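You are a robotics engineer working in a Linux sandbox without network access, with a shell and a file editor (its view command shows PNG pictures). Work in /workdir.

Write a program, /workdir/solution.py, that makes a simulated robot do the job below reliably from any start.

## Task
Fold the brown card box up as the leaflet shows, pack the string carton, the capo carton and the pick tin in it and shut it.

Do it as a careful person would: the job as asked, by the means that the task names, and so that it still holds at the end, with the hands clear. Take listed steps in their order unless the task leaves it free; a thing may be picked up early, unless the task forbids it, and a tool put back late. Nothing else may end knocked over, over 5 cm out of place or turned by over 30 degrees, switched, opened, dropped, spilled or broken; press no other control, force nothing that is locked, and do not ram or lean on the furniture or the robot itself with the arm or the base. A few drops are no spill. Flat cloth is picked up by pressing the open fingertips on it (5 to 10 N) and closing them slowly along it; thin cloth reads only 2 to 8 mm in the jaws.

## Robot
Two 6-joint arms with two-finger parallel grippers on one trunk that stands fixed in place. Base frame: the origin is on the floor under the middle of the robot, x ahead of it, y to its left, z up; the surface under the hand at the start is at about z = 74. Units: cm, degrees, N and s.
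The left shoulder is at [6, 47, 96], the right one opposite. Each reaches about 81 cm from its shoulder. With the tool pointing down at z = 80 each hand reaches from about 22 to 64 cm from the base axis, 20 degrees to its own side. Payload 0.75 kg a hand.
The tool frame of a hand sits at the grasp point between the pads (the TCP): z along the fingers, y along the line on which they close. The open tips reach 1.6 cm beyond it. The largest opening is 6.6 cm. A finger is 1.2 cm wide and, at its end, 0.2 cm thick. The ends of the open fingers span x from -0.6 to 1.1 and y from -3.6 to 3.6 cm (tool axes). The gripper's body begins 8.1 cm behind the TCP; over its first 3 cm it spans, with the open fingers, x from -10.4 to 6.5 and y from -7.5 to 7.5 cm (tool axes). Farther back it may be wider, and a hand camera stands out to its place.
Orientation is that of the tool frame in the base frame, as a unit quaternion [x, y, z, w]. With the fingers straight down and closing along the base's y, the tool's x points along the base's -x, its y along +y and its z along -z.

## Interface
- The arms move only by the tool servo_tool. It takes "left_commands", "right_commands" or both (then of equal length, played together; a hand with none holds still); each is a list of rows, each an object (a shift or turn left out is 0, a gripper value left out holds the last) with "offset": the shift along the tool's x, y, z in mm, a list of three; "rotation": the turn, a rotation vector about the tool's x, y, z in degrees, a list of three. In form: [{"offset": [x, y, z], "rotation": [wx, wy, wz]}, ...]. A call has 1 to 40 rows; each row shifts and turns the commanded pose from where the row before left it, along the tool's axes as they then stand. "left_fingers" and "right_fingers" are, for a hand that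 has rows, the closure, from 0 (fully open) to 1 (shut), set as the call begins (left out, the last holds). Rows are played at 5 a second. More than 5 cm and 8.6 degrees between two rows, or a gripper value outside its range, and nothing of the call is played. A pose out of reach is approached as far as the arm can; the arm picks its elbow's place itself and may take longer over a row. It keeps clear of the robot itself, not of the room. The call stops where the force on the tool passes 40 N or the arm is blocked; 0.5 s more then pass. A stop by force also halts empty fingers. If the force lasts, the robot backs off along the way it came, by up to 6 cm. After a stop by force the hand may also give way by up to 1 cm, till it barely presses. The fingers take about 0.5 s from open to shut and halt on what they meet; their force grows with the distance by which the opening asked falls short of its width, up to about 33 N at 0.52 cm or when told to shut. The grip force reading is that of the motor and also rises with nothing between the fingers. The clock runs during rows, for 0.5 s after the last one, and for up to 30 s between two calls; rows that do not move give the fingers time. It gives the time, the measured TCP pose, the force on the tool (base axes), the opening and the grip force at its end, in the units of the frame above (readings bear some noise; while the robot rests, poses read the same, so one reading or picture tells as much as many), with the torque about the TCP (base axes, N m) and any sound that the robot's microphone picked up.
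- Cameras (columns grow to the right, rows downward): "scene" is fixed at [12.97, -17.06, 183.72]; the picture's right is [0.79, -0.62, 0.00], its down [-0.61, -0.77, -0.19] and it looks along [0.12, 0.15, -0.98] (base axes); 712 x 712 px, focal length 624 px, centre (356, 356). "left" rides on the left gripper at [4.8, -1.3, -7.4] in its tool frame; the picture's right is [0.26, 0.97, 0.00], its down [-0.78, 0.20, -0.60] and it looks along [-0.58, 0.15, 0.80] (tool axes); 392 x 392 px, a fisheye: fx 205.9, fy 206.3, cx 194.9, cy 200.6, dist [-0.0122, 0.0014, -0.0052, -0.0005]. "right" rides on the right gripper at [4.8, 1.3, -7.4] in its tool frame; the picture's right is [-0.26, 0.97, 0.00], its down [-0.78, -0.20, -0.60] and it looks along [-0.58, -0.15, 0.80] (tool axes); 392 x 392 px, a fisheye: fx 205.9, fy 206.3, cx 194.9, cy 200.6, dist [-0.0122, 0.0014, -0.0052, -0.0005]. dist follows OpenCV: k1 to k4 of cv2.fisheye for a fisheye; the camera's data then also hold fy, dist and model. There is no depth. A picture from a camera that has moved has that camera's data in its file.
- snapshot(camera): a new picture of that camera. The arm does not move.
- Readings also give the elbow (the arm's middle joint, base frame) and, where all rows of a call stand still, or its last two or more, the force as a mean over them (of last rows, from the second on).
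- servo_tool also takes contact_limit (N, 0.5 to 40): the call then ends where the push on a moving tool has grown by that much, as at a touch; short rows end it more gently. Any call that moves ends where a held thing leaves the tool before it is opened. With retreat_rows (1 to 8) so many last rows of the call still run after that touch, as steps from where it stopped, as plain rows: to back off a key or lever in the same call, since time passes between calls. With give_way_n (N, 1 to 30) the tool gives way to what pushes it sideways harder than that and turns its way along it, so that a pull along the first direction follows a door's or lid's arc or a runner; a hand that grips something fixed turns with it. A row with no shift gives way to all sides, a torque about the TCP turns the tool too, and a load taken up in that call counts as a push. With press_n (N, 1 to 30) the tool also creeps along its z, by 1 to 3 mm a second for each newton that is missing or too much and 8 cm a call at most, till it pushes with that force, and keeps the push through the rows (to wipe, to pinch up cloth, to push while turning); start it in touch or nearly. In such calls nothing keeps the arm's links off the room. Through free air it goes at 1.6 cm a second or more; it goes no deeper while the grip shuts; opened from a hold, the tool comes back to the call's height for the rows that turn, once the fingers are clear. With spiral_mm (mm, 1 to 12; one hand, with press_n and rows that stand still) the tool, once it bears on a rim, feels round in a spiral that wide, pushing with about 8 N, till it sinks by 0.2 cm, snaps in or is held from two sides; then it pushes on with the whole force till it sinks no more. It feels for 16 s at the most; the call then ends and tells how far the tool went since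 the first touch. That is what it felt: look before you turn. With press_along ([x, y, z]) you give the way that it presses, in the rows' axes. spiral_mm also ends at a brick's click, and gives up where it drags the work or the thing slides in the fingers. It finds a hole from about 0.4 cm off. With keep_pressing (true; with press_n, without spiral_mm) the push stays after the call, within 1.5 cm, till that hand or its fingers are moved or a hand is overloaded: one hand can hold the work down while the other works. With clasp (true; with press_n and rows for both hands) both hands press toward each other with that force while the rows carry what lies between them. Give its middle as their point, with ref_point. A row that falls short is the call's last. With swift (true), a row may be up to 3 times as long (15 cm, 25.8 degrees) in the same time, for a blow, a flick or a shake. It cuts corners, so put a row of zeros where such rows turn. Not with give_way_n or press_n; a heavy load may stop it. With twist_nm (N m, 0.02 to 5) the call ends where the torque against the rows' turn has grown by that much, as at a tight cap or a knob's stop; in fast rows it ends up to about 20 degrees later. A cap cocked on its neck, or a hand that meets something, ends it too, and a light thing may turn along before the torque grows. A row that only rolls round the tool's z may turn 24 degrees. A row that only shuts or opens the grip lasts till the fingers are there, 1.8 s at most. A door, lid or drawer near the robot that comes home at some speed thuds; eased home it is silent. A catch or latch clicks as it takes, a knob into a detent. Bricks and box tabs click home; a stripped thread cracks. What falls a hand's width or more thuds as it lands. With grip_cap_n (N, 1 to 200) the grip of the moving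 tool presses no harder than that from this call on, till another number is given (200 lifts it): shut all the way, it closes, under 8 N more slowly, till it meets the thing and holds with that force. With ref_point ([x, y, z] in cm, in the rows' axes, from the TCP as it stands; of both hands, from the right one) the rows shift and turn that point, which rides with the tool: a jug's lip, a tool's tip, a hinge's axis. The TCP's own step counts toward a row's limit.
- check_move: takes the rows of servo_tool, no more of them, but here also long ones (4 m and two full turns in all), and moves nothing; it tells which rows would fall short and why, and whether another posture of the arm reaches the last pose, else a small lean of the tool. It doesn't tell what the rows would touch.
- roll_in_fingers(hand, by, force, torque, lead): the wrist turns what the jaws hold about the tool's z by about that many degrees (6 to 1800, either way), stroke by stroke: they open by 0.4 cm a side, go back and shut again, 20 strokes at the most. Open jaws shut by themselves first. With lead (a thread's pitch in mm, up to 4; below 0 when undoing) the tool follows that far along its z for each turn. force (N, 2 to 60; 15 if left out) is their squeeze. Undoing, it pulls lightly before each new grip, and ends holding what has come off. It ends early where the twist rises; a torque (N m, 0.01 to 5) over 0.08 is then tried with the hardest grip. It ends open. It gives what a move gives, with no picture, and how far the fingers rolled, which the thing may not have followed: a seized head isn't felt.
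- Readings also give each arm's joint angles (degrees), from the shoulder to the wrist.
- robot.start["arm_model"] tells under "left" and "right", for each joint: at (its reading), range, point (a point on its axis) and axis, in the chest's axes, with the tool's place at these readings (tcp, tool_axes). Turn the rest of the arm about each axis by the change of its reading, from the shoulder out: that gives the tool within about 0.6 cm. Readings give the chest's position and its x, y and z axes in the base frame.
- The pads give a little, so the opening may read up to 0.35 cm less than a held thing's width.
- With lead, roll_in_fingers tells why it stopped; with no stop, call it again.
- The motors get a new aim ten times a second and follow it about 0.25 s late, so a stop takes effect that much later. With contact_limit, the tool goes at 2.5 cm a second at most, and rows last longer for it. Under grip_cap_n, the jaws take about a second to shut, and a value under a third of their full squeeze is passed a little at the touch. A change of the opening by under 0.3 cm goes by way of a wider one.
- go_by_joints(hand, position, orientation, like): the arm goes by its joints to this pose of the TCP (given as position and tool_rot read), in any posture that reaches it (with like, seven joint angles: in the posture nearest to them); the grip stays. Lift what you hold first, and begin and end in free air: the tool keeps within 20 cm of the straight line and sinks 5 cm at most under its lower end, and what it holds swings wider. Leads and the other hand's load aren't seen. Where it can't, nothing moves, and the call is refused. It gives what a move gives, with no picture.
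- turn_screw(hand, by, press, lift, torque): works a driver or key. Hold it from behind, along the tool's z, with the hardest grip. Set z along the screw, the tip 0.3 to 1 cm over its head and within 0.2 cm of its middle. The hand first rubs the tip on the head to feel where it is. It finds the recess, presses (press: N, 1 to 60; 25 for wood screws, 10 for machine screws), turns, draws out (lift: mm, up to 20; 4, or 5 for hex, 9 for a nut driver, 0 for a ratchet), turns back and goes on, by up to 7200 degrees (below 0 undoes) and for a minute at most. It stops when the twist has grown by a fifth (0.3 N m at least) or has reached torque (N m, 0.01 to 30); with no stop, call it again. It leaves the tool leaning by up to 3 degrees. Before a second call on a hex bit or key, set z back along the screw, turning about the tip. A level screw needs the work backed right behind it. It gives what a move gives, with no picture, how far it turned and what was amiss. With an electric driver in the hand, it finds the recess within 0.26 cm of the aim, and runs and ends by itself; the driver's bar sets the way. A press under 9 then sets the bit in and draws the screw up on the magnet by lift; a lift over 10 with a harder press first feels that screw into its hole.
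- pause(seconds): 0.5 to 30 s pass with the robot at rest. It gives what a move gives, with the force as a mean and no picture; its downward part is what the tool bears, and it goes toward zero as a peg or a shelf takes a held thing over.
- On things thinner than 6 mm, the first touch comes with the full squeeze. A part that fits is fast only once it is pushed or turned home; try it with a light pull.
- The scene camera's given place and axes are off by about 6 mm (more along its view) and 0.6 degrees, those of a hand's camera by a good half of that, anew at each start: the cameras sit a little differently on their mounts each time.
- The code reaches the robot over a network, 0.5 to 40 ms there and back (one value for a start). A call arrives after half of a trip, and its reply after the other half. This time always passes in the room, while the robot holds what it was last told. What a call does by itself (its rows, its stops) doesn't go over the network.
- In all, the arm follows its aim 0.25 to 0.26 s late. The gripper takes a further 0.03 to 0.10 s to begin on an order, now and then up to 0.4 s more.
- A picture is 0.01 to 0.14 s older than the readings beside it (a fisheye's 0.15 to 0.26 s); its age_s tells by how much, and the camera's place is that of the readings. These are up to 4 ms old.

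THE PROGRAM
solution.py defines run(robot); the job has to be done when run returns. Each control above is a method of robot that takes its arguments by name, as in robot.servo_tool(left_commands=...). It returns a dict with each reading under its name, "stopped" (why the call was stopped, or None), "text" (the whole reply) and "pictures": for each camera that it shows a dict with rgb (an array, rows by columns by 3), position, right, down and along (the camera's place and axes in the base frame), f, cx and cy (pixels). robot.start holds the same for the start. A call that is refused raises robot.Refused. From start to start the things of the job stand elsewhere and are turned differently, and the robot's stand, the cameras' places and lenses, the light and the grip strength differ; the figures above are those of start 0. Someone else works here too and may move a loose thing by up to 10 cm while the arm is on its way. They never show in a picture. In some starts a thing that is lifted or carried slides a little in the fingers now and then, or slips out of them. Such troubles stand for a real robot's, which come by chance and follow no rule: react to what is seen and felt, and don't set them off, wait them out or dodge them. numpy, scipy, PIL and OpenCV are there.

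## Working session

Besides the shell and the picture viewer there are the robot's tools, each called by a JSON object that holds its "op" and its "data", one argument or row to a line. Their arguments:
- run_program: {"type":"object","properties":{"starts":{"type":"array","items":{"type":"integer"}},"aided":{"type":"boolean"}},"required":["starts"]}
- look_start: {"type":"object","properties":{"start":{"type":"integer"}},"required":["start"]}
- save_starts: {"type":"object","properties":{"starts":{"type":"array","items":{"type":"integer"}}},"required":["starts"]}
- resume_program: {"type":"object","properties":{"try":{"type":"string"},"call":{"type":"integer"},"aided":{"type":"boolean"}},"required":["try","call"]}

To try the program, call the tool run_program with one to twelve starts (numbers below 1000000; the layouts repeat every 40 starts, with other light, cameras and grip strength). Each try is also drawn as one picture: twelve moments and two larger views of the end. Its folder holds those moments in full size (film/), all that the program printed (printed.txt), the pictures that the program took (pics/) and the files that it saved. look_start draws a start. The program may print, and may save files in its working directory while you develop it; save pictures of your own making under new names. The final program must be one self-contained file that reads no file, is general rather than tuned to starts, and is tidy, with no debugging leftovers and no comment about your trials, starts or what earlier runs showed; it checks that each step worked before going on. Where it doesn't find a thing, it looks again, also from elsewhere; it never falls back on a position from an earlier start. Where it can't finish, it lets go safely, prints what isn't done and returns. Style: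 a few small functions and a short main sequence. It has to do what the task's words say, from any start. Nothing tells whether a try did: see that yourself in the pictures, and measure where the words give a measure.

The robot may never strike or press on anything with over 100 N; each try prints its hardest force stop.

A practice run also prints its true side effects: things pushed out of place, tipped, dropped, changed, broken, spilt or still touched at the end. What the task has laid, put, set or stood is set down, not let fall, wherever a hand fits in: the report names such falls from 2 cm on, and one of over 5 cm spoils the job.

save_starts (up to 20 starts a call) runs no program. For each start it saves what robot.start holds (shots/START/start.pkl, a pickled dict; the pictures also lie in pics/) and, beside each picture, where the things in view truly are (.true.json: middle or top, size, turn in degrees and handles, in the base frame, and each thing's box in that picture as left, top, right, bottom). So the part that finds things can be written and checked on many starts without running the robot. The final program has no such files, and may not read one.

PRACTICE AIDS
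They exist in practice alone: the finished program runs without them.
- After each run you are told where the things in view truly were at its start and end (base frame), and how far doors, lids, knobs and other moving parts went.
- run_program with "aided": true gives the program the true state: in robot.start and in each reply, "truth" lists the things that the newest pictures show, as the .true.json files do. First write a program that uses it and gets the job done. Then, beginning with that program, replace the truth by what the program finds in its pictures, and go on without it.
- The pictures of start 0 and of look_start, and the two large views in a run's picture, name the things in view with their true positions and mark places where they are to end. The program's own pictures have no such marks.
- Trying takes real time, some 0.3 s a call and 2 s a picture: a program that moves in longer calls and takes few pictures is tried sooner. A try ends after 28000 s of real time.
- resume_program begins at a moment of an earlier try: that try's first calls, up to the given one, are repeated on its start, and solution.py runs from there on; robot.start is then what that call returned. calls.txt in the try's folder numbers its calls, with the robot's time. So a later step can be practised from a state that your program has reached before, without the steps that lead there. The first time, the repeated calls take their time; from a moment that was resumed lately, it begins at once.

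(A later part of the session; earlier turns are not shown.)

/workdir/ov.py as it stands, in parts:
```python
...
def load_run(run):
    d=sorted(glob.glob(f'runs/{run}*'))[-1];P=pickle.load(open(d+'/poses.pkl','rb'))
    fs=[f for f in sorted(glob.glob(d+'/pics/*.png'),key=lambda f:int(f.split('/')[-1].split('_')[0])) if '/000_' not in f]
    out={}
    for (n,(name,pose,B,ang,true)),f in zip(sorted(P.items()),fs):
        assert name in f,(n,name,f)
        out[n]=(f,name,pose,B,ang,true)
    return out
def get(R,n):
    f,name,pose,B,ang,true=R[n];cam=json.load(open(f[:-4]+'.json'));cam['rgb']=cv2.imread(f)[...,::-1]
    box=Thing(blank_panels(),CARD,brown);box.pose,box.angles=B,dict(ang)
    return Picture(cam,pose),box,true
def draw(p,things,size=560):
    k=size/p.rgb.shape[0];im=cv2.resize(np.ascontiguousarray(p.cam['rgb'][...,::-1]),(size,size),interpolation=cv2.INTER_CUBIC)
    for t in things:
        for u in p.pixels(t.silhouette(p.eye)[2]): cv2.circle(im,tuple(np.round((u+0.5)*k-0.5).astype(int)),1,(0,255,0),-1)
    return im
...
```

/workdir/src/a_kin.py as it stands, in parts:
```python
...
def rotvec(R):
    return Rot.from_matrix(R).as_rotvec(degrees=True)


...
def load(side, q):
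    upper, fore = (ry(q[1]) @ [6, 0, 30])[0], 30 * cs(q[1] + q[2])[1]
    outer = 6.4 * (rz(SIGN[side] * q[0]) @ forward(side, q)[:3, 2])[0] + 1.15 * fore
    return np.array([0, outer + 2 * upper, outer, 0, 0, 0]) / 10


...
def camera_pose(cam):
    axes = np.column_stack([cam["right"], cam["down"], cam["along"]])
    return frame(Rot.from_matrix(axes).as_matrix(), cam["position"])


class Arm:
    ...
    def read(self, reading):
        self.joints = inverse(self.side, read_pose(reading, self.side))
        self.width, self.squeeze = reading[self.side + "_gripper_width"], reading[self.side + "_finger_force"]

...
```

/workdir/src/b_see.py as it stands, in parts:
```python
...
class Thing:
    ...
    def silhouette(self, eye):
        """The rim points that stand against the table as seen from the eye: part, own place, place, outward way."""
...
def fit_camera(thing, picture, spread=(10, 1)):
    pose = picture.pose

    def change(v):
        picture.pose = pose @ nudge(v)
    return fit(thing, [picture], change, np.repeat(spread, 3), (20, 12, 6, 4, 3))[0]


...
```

View /workdir/v/a.png

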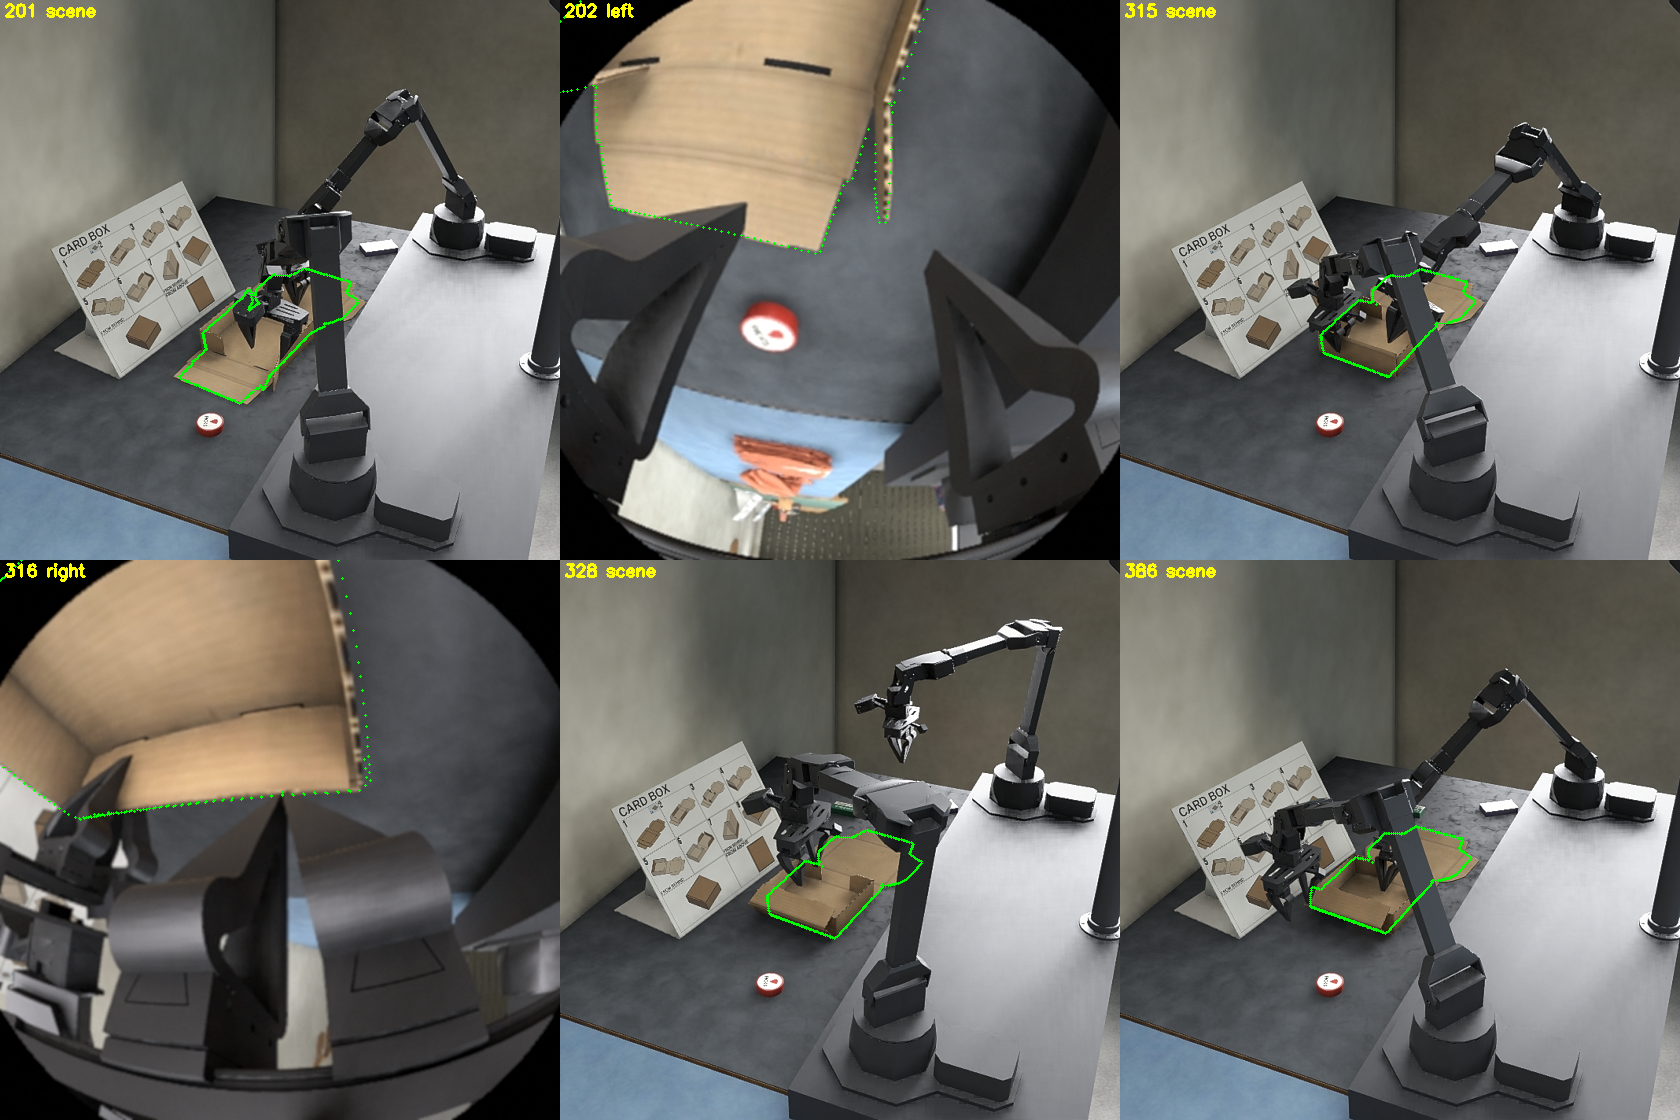

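```bash
cd /workdir && cat > t18.py <<'EOF'
import sys
exec(open('ov.py').read().split("if __name__")[0])
run=sys.argv[1];R=load_run(run)
sc=[n for n in sorted(R) if R[n][1]=='scene']
given=camera_pose(json.load(open(R[sc[0]][0][:-4]+'.json')))
for n in sc[:4]:
    D=np.linalg.inv(given)@R[n][2];print(n,rotvec(D[:3,:3]),D[:3,3],R[n][3][:2,3])
p,box,_=get(R,sc[2]);im=draw(p,[box],712);print(len(box.silhouette(p.eye)[0]),len(fit_camera(box,p)[0]))
n=[k for k in sc if k>int(sys.argv[2])][0];p,box,_=get(R,n);print(n)
cv2.imwrite('v/a.png',np.hstack([im[200:600,100:600],draw(p,[box],712)[200:600,100:600]]))
EOF
python3 t18.py 069_start18 80; ./L 069_start18 2 | grep LOOK | cut -c1-120
```

```text
3 [0. 0. 0.] [-0.  0. -0.] [38.  0.]
38 [-1.13 -1.59  0.38] [  5.89  -4.5  -11.69] [27.7  4.3]
51 [-3.43 -4.2   2.11] [ 16.66 -14.61 -19.82] [28.72  1.54]
55 [-3.43 -4.2   2.11] [ 16.66 -14.61 -19.82] [28.68  1.47]
325 139
82
75 LOOK shift_box:787 n=248 moved[ 0.03  0.04 -0.05] err[ 0.4  -0.39 -0.73] cpu1.0 
78 LOOK slide_box:772 n=99 moved[0.   0.04 0.05] err[ 0.41 -0.35 -0.69] cpu1.1 
83 LOOK slide_box:778 n=128 moved[-0.34 -0.6   2.66] err[ 1.26 -0.2  -0.34] cpu1.2 
86 LOOK slide_box:778 n=123 moved[-0.02 -0.02 -0.49] err[ 1.28 -0.12 -1.49] cpu1.4 
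91 LOOK pinch_rim:948 n=240 moved[-0.66  0.04 -0.14] err[ 0.62 -0.28 -0.63] cpu1.1 
109 LOOK fold_up:1021 n=207 moved[-0.09  0.01 -0.14] err[ 0.73 -0.28 -0.76] cpu1.1 
121 LOOK gauge:1037 n=302 moved[-0.65 -0.21  1.16] err[ 0.48 -0.08 -0.6 ] fs 86.4/85.0 cpu1.6 
```

View /workdir/v/a.png

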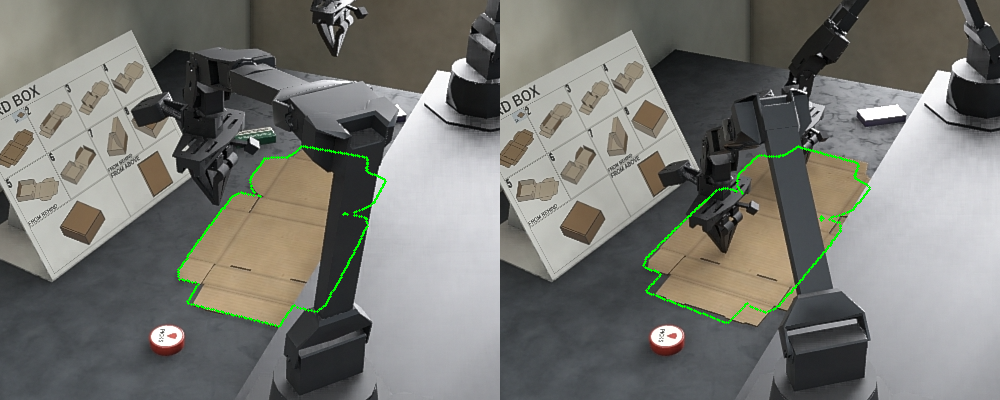

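```bash
cd /workdir && ./L 069_start4 13 | cut -c1-190; ./L 069_start4 14 | head -6 | cut -c1-190; echo; ./L 065_start32 13 | tail -9 | cut -c1-190; ./L 065_start32 14 | grep -v LOOK | cut -c1-190;  ./L 067_start25 13 | tail -9 | cut -c1-190; ./L 067_start25 14 | head -8 | cut -c1-190
```

```text
--- 13 raise_lid
602 withdraw:613 L[4.72 -29.95 23.97][5.36 -23.98 23.98] e[-0.18 0.13 0.12] F[-4 5 1] w6.00/0  
604 LOOK raise_lid:1218 n=461 moved[ 0.03 -0.01 -0.07] err[-0.22 -0.38  0.19] back 0.1/0.0 lid -0.1/0.0 cpu3.7 
605 hold:939 L[0.32 -8.19 6.83] e[0.32 0.25 0.33] F[-2 1 3] w0.00/16  
606 settle:318 L[0.06 -8.61 6.23] e[0.06 -0.15 -0.27] F[2 -2 2] w0.00/16  
607 settle:318 L[-0.01 -8.43 6.7] e[-0.01 0.02 0.2] F[-1 1 -3] w0.00/16  
608 press:321 L[0.01 -8.31 5.71] e[0.01 0.12 0.21] F[1 0 8] w0.00/16   box(38.5,0.9,186,0)
609 press:324 L[0.01 -8.29 5.69] e[-0.  0.01 -0.02] F[2 -1 10] w0.00/16  
611 LOOK raise_lid:1220 n=549 moved[ 0.04 -0.05 -0.08] err[-0.28 -0.33  0.11] cpu1.0 
612 lift_by_wing:1201 R[11.28 23.85 6.2][7.27 23.84 6.24] e[0.08 -0.15 0.02] F[-2 0 4] w4.01/0  
613 settle:318 R[11.36 24.06 6.15][7.35 24.03 6.15] e[0.15 0.04 -0.05] F[5 0 0] w4.01/0  
614 settle:318 R[11.06 24.05 6.26][7.05 24.08 6.25] e[-0.14 0.07 0.05] F[3 0 3] w4.01/0  
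615 settle:318 R[11.2 24.16 6.16][7.19 24.14 6.16] e[-0.01 0.14 -0.04] F[0 0 -1] w4.01/0  
616 lift_by_wing:1203 R[11.38 24.08 2.37][7.37 24.05 2.37] e[0.17 0.07 0.17] F[3 0 4] w4.01/0  
617 lift_by_wing:1204 R[9.27 24.04 2.27] e[0.06 0.04 0.07] F[4 2 2] w0.21/13  nw=89 box(38.4,0.9,186,0)
618 lift_by_wing:1206 R[9.02 12.9 15.08] e[-0.18 0.23 0.29] F[5 9 0] w0.21/13  lid=12 nw=91 back=57 box(38.5,0.9,186,0)
619 lift_by_wing:1207 R[9.12 21.72 8.68] e[-0.06 0.04 0.36] F[-5 -5 -2] w0.21/13  lid=2 nw=89 back=23
620 lift_by_wing:1208 R[10.4 21.81 8.58][7.86 21.81 8.61] e[-0.04 0.14 0.28] F[-5 -4 -2] w2.54/0  lid=-1 back=20
621 lift_by_wing:1209 R[0.14 35.24 18.52][0.15 37.45 17.28] e[0.14 0.32 -0.09] F[8 0 -1] w2.54/0  
623 LOOK raise_lid:1223 n=492 moved[ 0.01  0.   -0.25] err[-0.27 -0.32 -0.14] back 22.5/20.4 lid -4.1/-0.7 cpu7.1 
624 raise_lid:1225 R[0.18 34.31 1.05] e[0.17 0.3 -0.14] F[5 -1 5] w0.00/16  
626 raise_lid:1226 R[-0.75 4.99 9.37] e[-0.74 0.78 0.74] F[8 12 9] w0.00/16  lid=40 back=91 nbe=94 fbe=93 box(38.8,1.1,188,0) stri[34.7 -2.3 75.1]y-83 capo[42.6 -1.8 75.1]y86 pick[40.5  5.4 
627 raise_lid:1228 R[0.28 24.41 12.07] e[0.27 0.4 0.07] F[-7 -1 -3] w0.00/16  lid=18 nbe=91
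628 rise:329 L[-0.09 -8.43 6.48] e[-0.02 0.01 0.05] F[-2 4 -4] w0.00/16  
629 raise_lid:1230 L[-0.33 -13.81  9.02] e[-0.32 0.17 0.02] F[-5 5 -2] w0.00/16  back=42
630 withdraw:613 L[5.35 -26.88 24.07] e[-0.15 0.24 0.21] F[0 -1 -4] w0.00/16 R[10.85 26.98 24.05] e[-0.15 0.38 0.19] F[-1 0 -4] w0.00/15  fbe=90
632 LOOK raise_lid:1233 n=538 moved[0.23 0.19 1.18] err[-0.33 -0.34 -0.97] back 42.6/42.0 lid 18.3/18.2 cpu5.4 
DONE 13 raise_lid call 632 t1276 real1256
--- 14 shut_lid
632 LOOK shut_lid:1270 n=536 moved[0.   0.   0.02] err[-0.33 -0.33 -0.95] back 42.3/42.0 lid 18.7/18.2 cpu3.8 
633 tuck_flap:1245 L[-0.45 -11.25  2.29] e[-0.43 -0.25 -0.21] F[7 -9 8] w0.00/16 R[-0.79 14.75 7.27][-0.78 18.83 3.57] e[-0.77 0.72 0.3] F[7 6 6] w5.51/0  lid=53 flap=67 back=15 top=79 inner
635 LOOK tuck_flap:1246 n=430 moved[0.1  2.4  0.76] err[-0.34 -0.03 -0.18] cpu3.2 
  SNAG 635 Snag('the box has moved') ['shut_lid:1271', 'tuck_flap:1246', 'confirm:660']
636 release:294 L[-0.3 -8.87 2.03] e[-0.12 0.01 -0.26] F[4 -7 6] w0.00/16  

595 LOOK raise_lid:1211 n=635 moved[ 0.03  0.1  -0.28] err[-0.52 -0.27  0.05] back 19.0/19.7 lid -0.1/-0.9 cpu6.9 
596 raise_lid:1213 R[0.13 34.08 1.06] e[0.13 0.09 -0.13] F[4 0 4] w0.02/15  
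598 raise_lid:1214 R[-0.72 4.69 8.83] e[-0.7  0.48 0.21] F[3 6 3] w0.02/15  back=90 lid=49
599 raise_lid:1216 R[-0.08 24.02 11.85] e[-0.09 0.02 -0.15] F[-7 -1 -4] w0.02/15  back=43 lid=24
600 rise:324 L[0.28 -8.38 6.68] e[0.11 -0.02 0.3] F[-6 6 -3] w0.00/16  
601 raise_lid:1218 L[-0.01 -14.11  8.96] e[-0.01 -0.11 -0.04] F[-4 4 -3] w0.00/16  
602 withdraw:608 L[4.94 -27.24 23.92] e[-0.  -0.1  0.07] F[0 -1 -3] w0.00/15 R[10.46 26.59 24.07] e[-0.17 0.05 0.21] F[-1 0 -4] w0.02/15  
604 LOOK raise_lid:1221 n=415 moved[ 0.05 -0.12  0.11] err[-0.48 -0.4   0.16] back 42.5/43.2 lid 24.8/23.5 cpu5.0 
DONE 13 raise_lid call 604 t1240 real1057
--- 14 shut_lid
605 tuck_flap:1233 L[0.03 -11.24  2.5] e[0.05 -0.24 0.01] F[3 -4 4] w0.00/16 R[-0.21 13.9  7.03][-0.22 18.08 3.27] e[-0.22 -0.09 0.02] F[5 3 2] w5.62/0  back=47 lid=25
608 tuck_flap:1235 L[-0.03 -9.1  2.43] e[-0.03 -0.1 -0.07] F[4 -3 4] w0.00/15  
609 tuck_flap:1236 R[-1.22 5.74 6.87][-1.15 9.9  3.14] e[-1.15 1.25 -0.12] F[4 9 5] w5.59/0  back=90 lid=61 nbe=92 fbe=91 box(38.7,1.0,188,0) stri[35.4 -2.3 75.1]y98 capo[42.6 -1.5 75.1]y98 
610 settle:313 R[-0.33 4.71 7.15][-0.28 8.88 3.39] e[-0.31 0.21 0.14] F[0 4 1] w5.61/0  lid=65 box(38.5,1.0,187,0) capo[42.3 -1.6 75.1]y97
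611 settle:313 R[0.02 4.33 6.92][0.07 8.54 3.14] e[0.05 -0.14 -0.1] F[-8 0 -1] w5.66/0  lid=70 box(38.5,0.9,187,0)
612 settle:313 R[0.35 4.31 7.05][0.27 8.49 3.27] e[0.3 -0.19 0.04] F[-5 -2 -3] w5.64/0  lid=68
613 tuck_flap:1238 L[-0.09 -14.05 11.11] e[-0.07 -0.05 0.12] F[-4 4 -6] w0.00/15   box(38.4,0.9,187,0)
616 tuck_flap:1242 L[-0.06 -9.75 10.15] e[-0.06 -0.05 -0.06] F[4 -5 3] w0.00/16  lid=67 box(38.4,1.0,187,0) stri[35.  -2.2 75.1]y96
617 tuck_flap:1242 L[-0.1 -8.94 9.37] e[-0.09 -0.04 0.07] F[4 -5 3] w0.00/16  flap=69
618 tuck_flap:1242 L[-0.12 -8.03 8.72] e[-0.11 -0.23 0.07] F[5 -7 3] w0.00/16  inner=101 flap=90 fbe=90
619 tuck_flap:1242 L[-0.1 -6.93 8.45] e[-0.09 -0.24 -0.01] F[5 -8 4] w0.00/16  flap=112
620 tuck_flap:1244 R[0.51 4.26 6.87][0.41 8.52 3.01] e[0.45 -0.1  0.21] F[7 9 8] w5.75/3 L[-0.19 -6.73 7.38] e[-0.18 -0.33 -0.02] F[4 -8 4] w0.00/16  back=89 lid=72 flap=119 box(38.5,1.0,186
621 tuck_flap:1244 R[0.3 4.06 6.72][0.21 8.37 2.79] e[0.24 -0.27 0.47] F[8 9 10] w5.83/4 L[0.06 -6.74 6.44] e[0.06 -0.04 0.04] F[-1 -1 3] w0.00/16  lid=74 flap=121 box(38.6,1.2,186,0)
622 tuck_flap:1245 L[-0.09 -10.91  8.08] e[-0.09 0.08 0.08] F[-5 5 -5] w0.00/16  back=90 flap=97 box(38.7,1.2,186,0) stri[35.3 -2.  75.1]y96
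623 tuck_flap:1246 L[0.02 -6.07 11.03] e[0.01 -0.07 0.03] F[5 -6 1] w0.00/16   box(38.7,1.3,186,0) capo[42.4 -1.3 75.1]y96
624 tuck_flap:1248 L[-0.15 -6.05 7.09] e[-0.14 -0.06 0.09] F[-1 1 4] w0.00/16  lid=84 flap=94
625 tuck_flap:1248 L[0.01 -6.18 5.89] e[0.01 -0.18 -0.11] F[-1 0 4] w0.00/15  lid=89 flap=91 box(38.6,1.3,186,0)
626 tuck_flap:1248 L[0.  -6.18 5.3] e[0.  -0.18 -0.15] F[-1 1 4] w0.00/16  lid=91 flap=89
627 tuck_flap:1248 L[0.05 -6.32 5.11] e[0.05 -0.31 -0.33] F[-1 0 6] w0.00/15   box(38.6,1.4,186,0)
628 tuck_flap:1249 R[0.84 7.28 9.29][0.7 11.45 5.52] e[0.73 -0.73 0.27] F[-4 -3 -4] w5.62/0  top=78 lid=92 flap=88
629 rise:324 L[0.25 -6.45 10.9] e[0.16 -0.08 -0.03] F[1 -1 -5] w0.00/16  back=88 lid=93 flap=87
630 withdraw:608 L[5.16 -27.04 23.68] e[0.08 0.11 -0.18] F[-2 2 -3] w0.00/16 R[11.09 23.16 24.11][11.58 28.76 24.09] e[0.47 -0.58 0.24] F[-1 -1 -2] w5.62/0  
DONE 14 shut_lid call 632 t1296 real1114
END front=90 ns=90 top=78 nfe=90 back=88 fs=89 inner=101 lid=93 ffe=90 nw=90 nbe=92 flap=87 fw=93 fbe=90
598 LOOK raise_lid:1211 n=494 moved[-0.    0.06  0.27] err[ 0.38 -0.5  -0.65] back 21.2/21.4 lid -0.0/-0.7 cpu8.3 
599 raise_lid:1213 L[0.08 34.18 0.91] e[0.07 0.17 -0.28] F[4 -1 3] w0.03/0  
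601 raise_lid:1214 L[-0.39 4.68 8.75] e[-0.37 0.47 0.12] F[5 6 4] w0.04/0  back=90 lid=50 fbe=90 box(37.5,-0.3,356,0)
602 raise_lid:1216 L[0.1 24.24 11.91] e[0.1  0.23 -0.09] F[-7 -1 -3] w0.03/0  back=44 lid=25
603 rise:324 R[0.32 -9.28 5.77] e[0.06 -0.07 -0.02] F[-3 3 -5] w0.00/0  
604 raise_lid:1218 R[-0.25 -14.01  9.] e[-0.25 -0.  0.] F[-4 6 -3] w0.00/1  
605 withdraw:608 L[9.92 27.22 24.1] e[-0.16 0.25 0.25] F[0 1 -4] w0.03/0 R[5.49 -26.87 23.98] e[-0.23 -0.02 0.12] F[-1 -1 -3] w0.00/0  fbe=88
607 LOOK raise_lid:1221 n=319 moved[-0.04 -0.27 -0.57] err[ 0.34 -0.67 -1.23] back 40.8/43.5 lid 27.6/24.6 cpu6.5 
DONE 13 raise_lid call 607 t1338 real1233
--- 14 shut_lid
607 LOOK shut_lid:1258 n=455 moved[ 0.    0.01 -0.01] err[ 0.34 -0.66 -1.23] back 40.9/43.5 lid 27.5/24.6 cpu6.7 
608 tuck_flap:1233 R[0.13 -11.1  2.42] e[0.13 -0.09 -0.07] F[3 -2 4] w0.00/0 L[0.01 18.25 3.38][0.02 14.11 7.08] e[0.01 0.09 0.11] F[6 3 2] w5.55/0  back=47 lid=26
610 LOOK tuck_flap:1234 n=450 moved[-0.01 -0.04  0.07] err[ 0.33 -0.7  -1.16] cpu3.2 
611 tuck_flap:1235 R[-0.  -9.14 2.47] e[-0.01 -0.13 -0.02] F[4 -4 3] w0.00/1  
612 tuck_flap:1236 L[-0.75 9.65 3.28][-0.83 5.55 6.94] e[-0.77 1.02 -0.01] F[5 8 4] w5.50/0  back=90 nbe=91 lid=63 fbe=91 box(37.8,-0.8,355,0) stri[34.1 -2.4 75.1]y85 capo[41.2 -3.5 75.1]y-9
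613 settle:313 L[-0.05 8.61 3.28][-0.08 4.5  7.] e[-0.06 -0.02 0.01] F[5 6 4] w5.55/0  lid=69 box(37.7,-0.8,356,0)
614 tuck_flap:1238 R[-0.19 -14.22 10.97] e[-0.19 -0.21 -0.02] F[-3 2 -4] w0.00/1   box(37.5,-1.1,356,0) stri[33.9 -2.7 75.1]y86 capo[40.9 -3.7 75.1]y-94 pick[40.2  3.8 75.1]y28
```

```bash
cd /workdir; ls; wc -l src/*; cat src/a_kin.py
```

```text
B
L
build.py
cal21.pkl
old
old2
ov.py
pics
ps.py
runs
sheet.py
shots
solution.py
src
start0
t10.py
t11.py
t12.py
t13.py
t14.py
t15.py
t16.py
t17.py
t18.py
v
vt.py
x1.py
  329 src/a_kin.py
  254 src/b_see.py
  738 src/c_job.py
  110 src/z_dev.py
 1431 total
"""Folds a mailer box up from its flat blank, packs two cartons and a tin in it and shuts it. Units: cm, degrees, N."""
from contextlib import contextmanager, suppress

import cv2
import numpy as np
from scipy.optimize import least_squares
from scipy.spatial.transform import Rotation as Rot

TABLE = 74.0
CARD = 0.28
JAW = 3.3
TIP = np.array([0.5, 0.0, 1.6])
UP = np.array([0.0, 0.0, 1.0])
SIGN = {"left": 1.0, "right": -1.0}


class Snag(Exception):
    """A step went wrong and may be tried again."""


class Slip(Snag):
    """What the jaws held has left them."""


class Unfinished(Exception):
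    """A step can't be done."""


def expect(condition, otherwise):
    if not condition:
        raise Snag(otherwise)


# ---------------------------------------------------------------- geometry

def cs(angle):
    return np.cos(np.radians(angle)), np.sin(np.radians(angle))


def turn(vector):
    return cv2.Rodrigues(np.radians(np.asarray(vector, float)))[0]


def rotvec(R):
    return Rot.from_matrix(R).as_rotvec(degrees=True)


def ry(angle):
    return turn([0, angle, 0])


def rz(angle):
    return turn([0, 0, angle])


def heading(v):
    return np.degrees(np.arctan2(v[1], v[0]))


def unit(v):
    return v / (np.linalg.norm(v, axis=-1, keepdims=True) + 1e-12)


def dot(a, b):
    return np.sum(a * b, axis=-1)


def frame(R=np.eye(3), origin=(0, 0, 0)):
    T = np.eye(4)
    T[:3, :3], T[:3, 3] = R, origin
    return T


def apply(T, points):
    return np.asarray(points, float) @ T[:3, :3].T + T[:3, 3]


def shifted(T, v):
    return frame(T[:3, :3], T[:3, 3] + v)


def nudge(v):
    return frame(turn(v[:3]), v[3:])


def gap(A, B):
    return np.linalg.norm(A[:3, 3] - B[:3, 3]), np.linalg.norm(rotvec(B[:3, :3] @ A[:3, :3].T))


def near(A, B, distance, angle):
    return np.less(gap(A, B), (distance, angle)).all()


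def slid(T, v):
    """The frame T moved along the table by (x, y, yaw)."""
    return frame(rz(v[2]) @ T[:3, :3], T[:3, 3] + [v[0], v[1], 0])


def slide(A, B):
    return np.array([*(B - A)[:2, 3], heading(B[:3, :3] @ A[0, :3])])


# ---------------------------------------------------------------- the arms

SAG = np.array([0, 0.13, 0.27, 0, 0, 0])
DRAG = np.array([0.22, 0.18, 0.3, 0.15, 0.17, 0.25])
DRAG_PER_LOAD = np.array([0, 0.075, 0.045, 0, 0, 0])
GIVE = np.array([0.75, 0.26, 0.22, 1.0, 0.42, 1.3])


def shoulder(side):
    return np.array([6, 47 * SIGN[side], 96])


def forward(side, q):
    s = SIGN[side]
    base = rz(-s * q[0])
    R = base @ ry(q[1] + q[2]) @ rz(-s * q[3]) @ ry(q[4]) @ rz(-s * q[5])
    wrist = base @ (ry(q[1]) @ [6, 0, 30] + ry(q[1] + q[2]) @ [0, 0, 30])
    return frame(R, shoulder(side) + wrist + 20 * R[:, 2])


def inverse(side, T):
    s, w = SIGN[side], T[:3, 3] - 20 * T[:3, 2] - shoulder(side)
    d, upper = np.linalg.norm(w), np.hypot(6, 30)
    a = np.degrees(np.arccos(np.clip((upper ** 2 + d * d - 900) / (2 * upper * d), -1, 1)))
    b = np.degrees(np.arccos(np.clip((900 + d * d - upper ** 2) / (60 * d), -1, 1)))
    lean = heading([w[2], np.hypot(w[0], w[1])])
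    q2 = lean - a - heading([30, 6])
    M = (rz(heading(w)) @ ry(lean + b)).T @ T[:3, :3]
    return np.array([-s * heading(w), q2, lean + b - q2, -s * heading(M[:, 2]),
                     np.degrees(np.arccos(np.clip(M[2, 2], -1, 1))), -s * heading([-M[2, 0], M[2, 1]])])


def jacobian(side, q):
    T, moved = forward(side, q), [forward(side, q + step) for step in 0.01 * np.eye(6)]
    return np.array([[*(U - T)[:3, 3], *rotvec(U[:3, :3] @ T[:3, :3].T)] for U in moved]).T / 0.01


def load(side, q):
    upper, fore = (ry(q[1]) @ [6, 0, 30])[0], 30 * cs(q[1] + q[2])[1]
    outer = 6.4 * (rz(SIGN[side] * q[0]) @ forward(side, q)[:3, 2])[0] + 1.15 * fore
    return np.array([0, outer + 2 * upper, outer, 0, 0, 0]) / 10


def attitude(side, T):
    """The tool's tilt from upright and its turn about the vertical, within the wrist's range."""
    tilt = unit(np.cross(-UP, T[:3, 2])) * np.degrees(np.arccos(np.clip(-T[2, 2], -1, 1)))
    return np.array([*tilt[:2], SIGN[side] * ((SIGN[side] * heading(turn(-tilt) @ T[:3, 0]) + 35) % 360 - 35)])


def between(side, A, B, u):
    a = (1 - u) * attitude(side, A) + u * attitude(side, B)
    return frame(turn([*a[:2], 0]) @ rz(a[2]) @ turn([180, 0, 0]), (1 - u) * A[:3, 3] + u * B[:3, 3])


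def hand(B, point, facing=(1, 0), lean=(0, 0), finger=(0, 0)):
    """The tool's pose that puts the fingertips' middle, or the tip that is `finger` off it, at a point of frame B."""
    M = B[:3, :3] @ turn([-lean[1], lean[0], 0])
    x, z = M @ [*facing, 0], -M[:, 2]
    R = np.column_stack([x, np.cross(z, x), z])
    return frame(R, apply(B, point) - M @ [*finger, 0] - R @ TIP)


def read_pose(reading, side):
    return frame(Rot.from_quat(reading[side + "_tool_rot"]).as_matrix(), reading[side + "_position"])


def camera_pose(cam):
    axes = np.column_stack([cam["right"], cam["down"], cam["along"]])
    return frame(Rot.from_matrix(axes).as_matrix(), cam["position"])


class Arm:
    """Turns true poses and wanted pushes into rows, allowing for the joints' offsets, sag, friction and give."""

    def __init__(self, side, reading):
        self.side, self.offset, self.shift = side, np.zeros(6), np.zeros(3)
        self.mount = self.drawn_mount = np.linalg.inv(read_pose(reading, side)) @ camera_pose(reading["pictures"][side])
        self.read(reading)
        self.restart()

    def read(self, reading):
        self.joints = inverse(self.side, read_pose(reading, self.side))
        self.width, self.squeeze = reading[self.side + "_gripper_width"], reading[self.side + "_finger_force"]

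    @property
    def pose(self):
        return self.true_pose(self.joints)

    def true_pose(self, q):
        return shifted(forward(self.side, q + self.offset), self.shift)

    def joints_for(self, T):
        return inverse(self.side, shifted(T, -self.shift)) - self.offset

    def own(self, x, y, z, facing=180, lean=(0, 0)):
        """A pose given for the left arm, mirrored for the right."""
        return hand(frame(np.diag([1, SIGN[self.side], 1])), (x, y, z), cs(facing), lean)

    @property
    def home(self):
        return self.own(30, 27, 98)

    def restart(self):
        self.way, self.trim, self.push = np.zeros(6), np.zeros(6), np.zeros(3)
        self.lead = -SAG * load(self.side, self.joints)
        self.guess_command()

    def guess_command(self):
        self.command, self.guessed = forward(self.side, self.joints + self.lead), True
        self.stay()

    def stay(self):
        self.aim, self.goal = self.pose, self.joints

    def step(self, aim, push):
        q = self.joints_for(aim)
        self.way = np.clip(self.way + (q - self.goal) / 0.1, -1, 1)
        self.aim, self.goal, self.push = aim, q, push
        weight, J = load(self.side, q), jacobian(self.side, q)
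        torque = 0.573 * J[:3].T @ push + J[3:].T @ np.cross(aim[:3, :3] @ TIP, push) / 100
        self.lead = (DRAG + DRAG_PER_LOAD * np.abs(weight)) * self.way - SAG * weight + GIVE * torque + self.trim
        D = np.linalg.inv(self.command) @ forward(self.side, q + self.lead)
        v = np.r_[rotvec(D[:3, :3]), D[:3, 3]]
        v /= max(1, np.linalg.norm(v[:3]) / 8.4, np.linalg.norm(v[3:]) / 4.9)
        self.command = self.command @ nudge(v)
        return {"offset": list(10 * v[3:]), "rotation": list(v[:3])}


class Rig:
    """Both arms and the three cameras."""

    def __init__(self, robot):
        self.robot, self.heard, self.pictures = robot, "", {}
        self.arms = [Arm(side, robot.start) for side in SIGN]
        self.scene_pose = camera_pose(robot.start["pictures"]["scene"])

    def take(self, reading):
        self.heard, self.pictures = self.heard + reading["text"], {}
        for arm in self.arms:
            arm.read(reading)

    def picture(self, arm=None):
        name = arm.side if arm else "scene"
        if name not in self.pictures:
            cam = self.robot.snapshot(camera=name)["pictures"][name]
            self.pictures[name] = Picture(cam, arm.pose @ arm.mount if arm else self.scene_pose)
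        return self.pictures[name]

    def play(self, rows, **options):
        fell_short = False
        for i in range(0, max(map(len, rows.values())), 40):
            reading = self.robot.servo_tool(**{arm.side + "_commands": r[i:i + 40] for arm, r in rows.items()}, **options)
            self.take(reading)
            if reading["stopped"]:
                self.resume(rows)
                raise (Slip if "left the tool" in reading["stopped"] else Snag)(reading["stopped"])
            fell_short = fell_short or "out of reach" in reading["text"]
        if fell_short:
            close = all(near(arm.pose, arm.aim, 1, 4) for arm in rows)
            for arm in rows:
                arm.guess_command()
            expect(close, "a pose is out of reach")

    def resume(self, stopped):
        """A stop makes both arms stay where they are; one that was holding something down takes its push up again."""
        for arm in self.arms:
            aim, push = arm.aim, arm.push
            arm.restart()
            if arm not in stopped and push.any():
                self.move({arm: [(aim, push)]})

    def move(self, paths, pace=3.0, wait=0.0, jaws=None, **options):
        """Plays each arm's poses, or (pose, push) pairs, in step. pace: cm a row; wait: s; jaws: each arm's opening."""
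        paths = {arm: [w if isinstance(w, tuple) else (w, np.zeros(3)) for w in path] for arm, path in paths.items()}
        rows = {arm: [] for arm in paths}
        for i in range(max(map(len, paths.values()))):
            legs = {arm: (arm.aim, arm.push, *path[min(i, len(path) - 1)]) for arm, path in paths.items()}
            n = 1 + int(max(max(gap(A, B)[0] / pace, np.linalg.norm(G - F) / 4,
                                np.linalg.norm(attitude(arm.side, A) - attitude(arm.side, B)) / min(6.5, 5 * pace))
                            for arm, (A, F, B, G) in legs.items()))
            for arm, (A, F, B, G) in legs.items():
                rows[arm] += [arm.step(between(arm.side, A, B, j / n), F + (G - F) * j / n) for j in range(1, n + 1)]
        for arm, width in (jaws or {}).items():
            options[arm.side + "_fingers"] = float(np.clip(1 - width / (2 * JAW), 0, 1))
        self.play({arm: r + [{}] * round(5 * wait) for arm, r in rows.items()}, **options)

    def grip(self, arm, width, force=20, wait=1.0):
        self.move({arm: [(arm.aim, arm.push)]}, wait=wait, jaws={arm: width}, grip_cap_n=force)

    def release(self, arm, width=2 * JAW):
        arm.stay()
        self.move({arm: [arm.aim]}, wait=0.2)
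        self.grip(arm, width, wait=0.6)

    def travel(self, goals, height=8, **options):
        """Goes to each arm's goal with the fingertips at least so high over the table on the way."""
        def over(T):
            return shifted(T, max(0, TABLE + height + JAW * abs(T[2, 1]) - apply(T, TIP)[2]) * UP)
        self.move({arm: [over(arm.aim), over(T), T] for arm, T in goals.items()}, **options)

    def swing(self, arm, aim):
        """Goes by the joints, after which the robot's commanded pose is known exactly."""
        q = arm.joints_for(aim)
        command = forward(arm.side, q - SAG * load(arm.side, q))
        self.take(self.robot.go_by_joints(hand=arm.side, position=list(command[:3, 3]),
                                          orientation=list(Rot.from_matrix(command[:3, :3]).as_quat())))
        arm.restart()
        arm.command, arm.aim, arm.goal, arm.guessed = command, aim, q, False

    def settle(self, arm, within=0.12):
        for _ in range(3):
            if near(arm.pose, arm.aim, within, 5 * within):
                break
            arm.trim = arm.trim + np.clip(0.8 * (arm.goal - arm.joints), -1, 1)
            arm.goal = arm.joints
            self.play({arm: [arm.step(arm.aim, arm.push), {}]})

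    def press(self, goals, force):
        self.move({arm: [(T, -3 * UP)] for arm, T in goals.items()}, pace=0.4, wait=0.2)
        for arm in goals:
            arm.stay()
        self.move({arm: [(arm.aim, -force * UP)] for arm in goals})

    def rise(self, *arms, by=2):
        for arm in arms:
            arm.stay()
        self.move({arm: [shifted(arm.aim, min(by, 2) * UP), shifted(arm.aim, by * UP)] for arm in arms}, pace=1.5)
```

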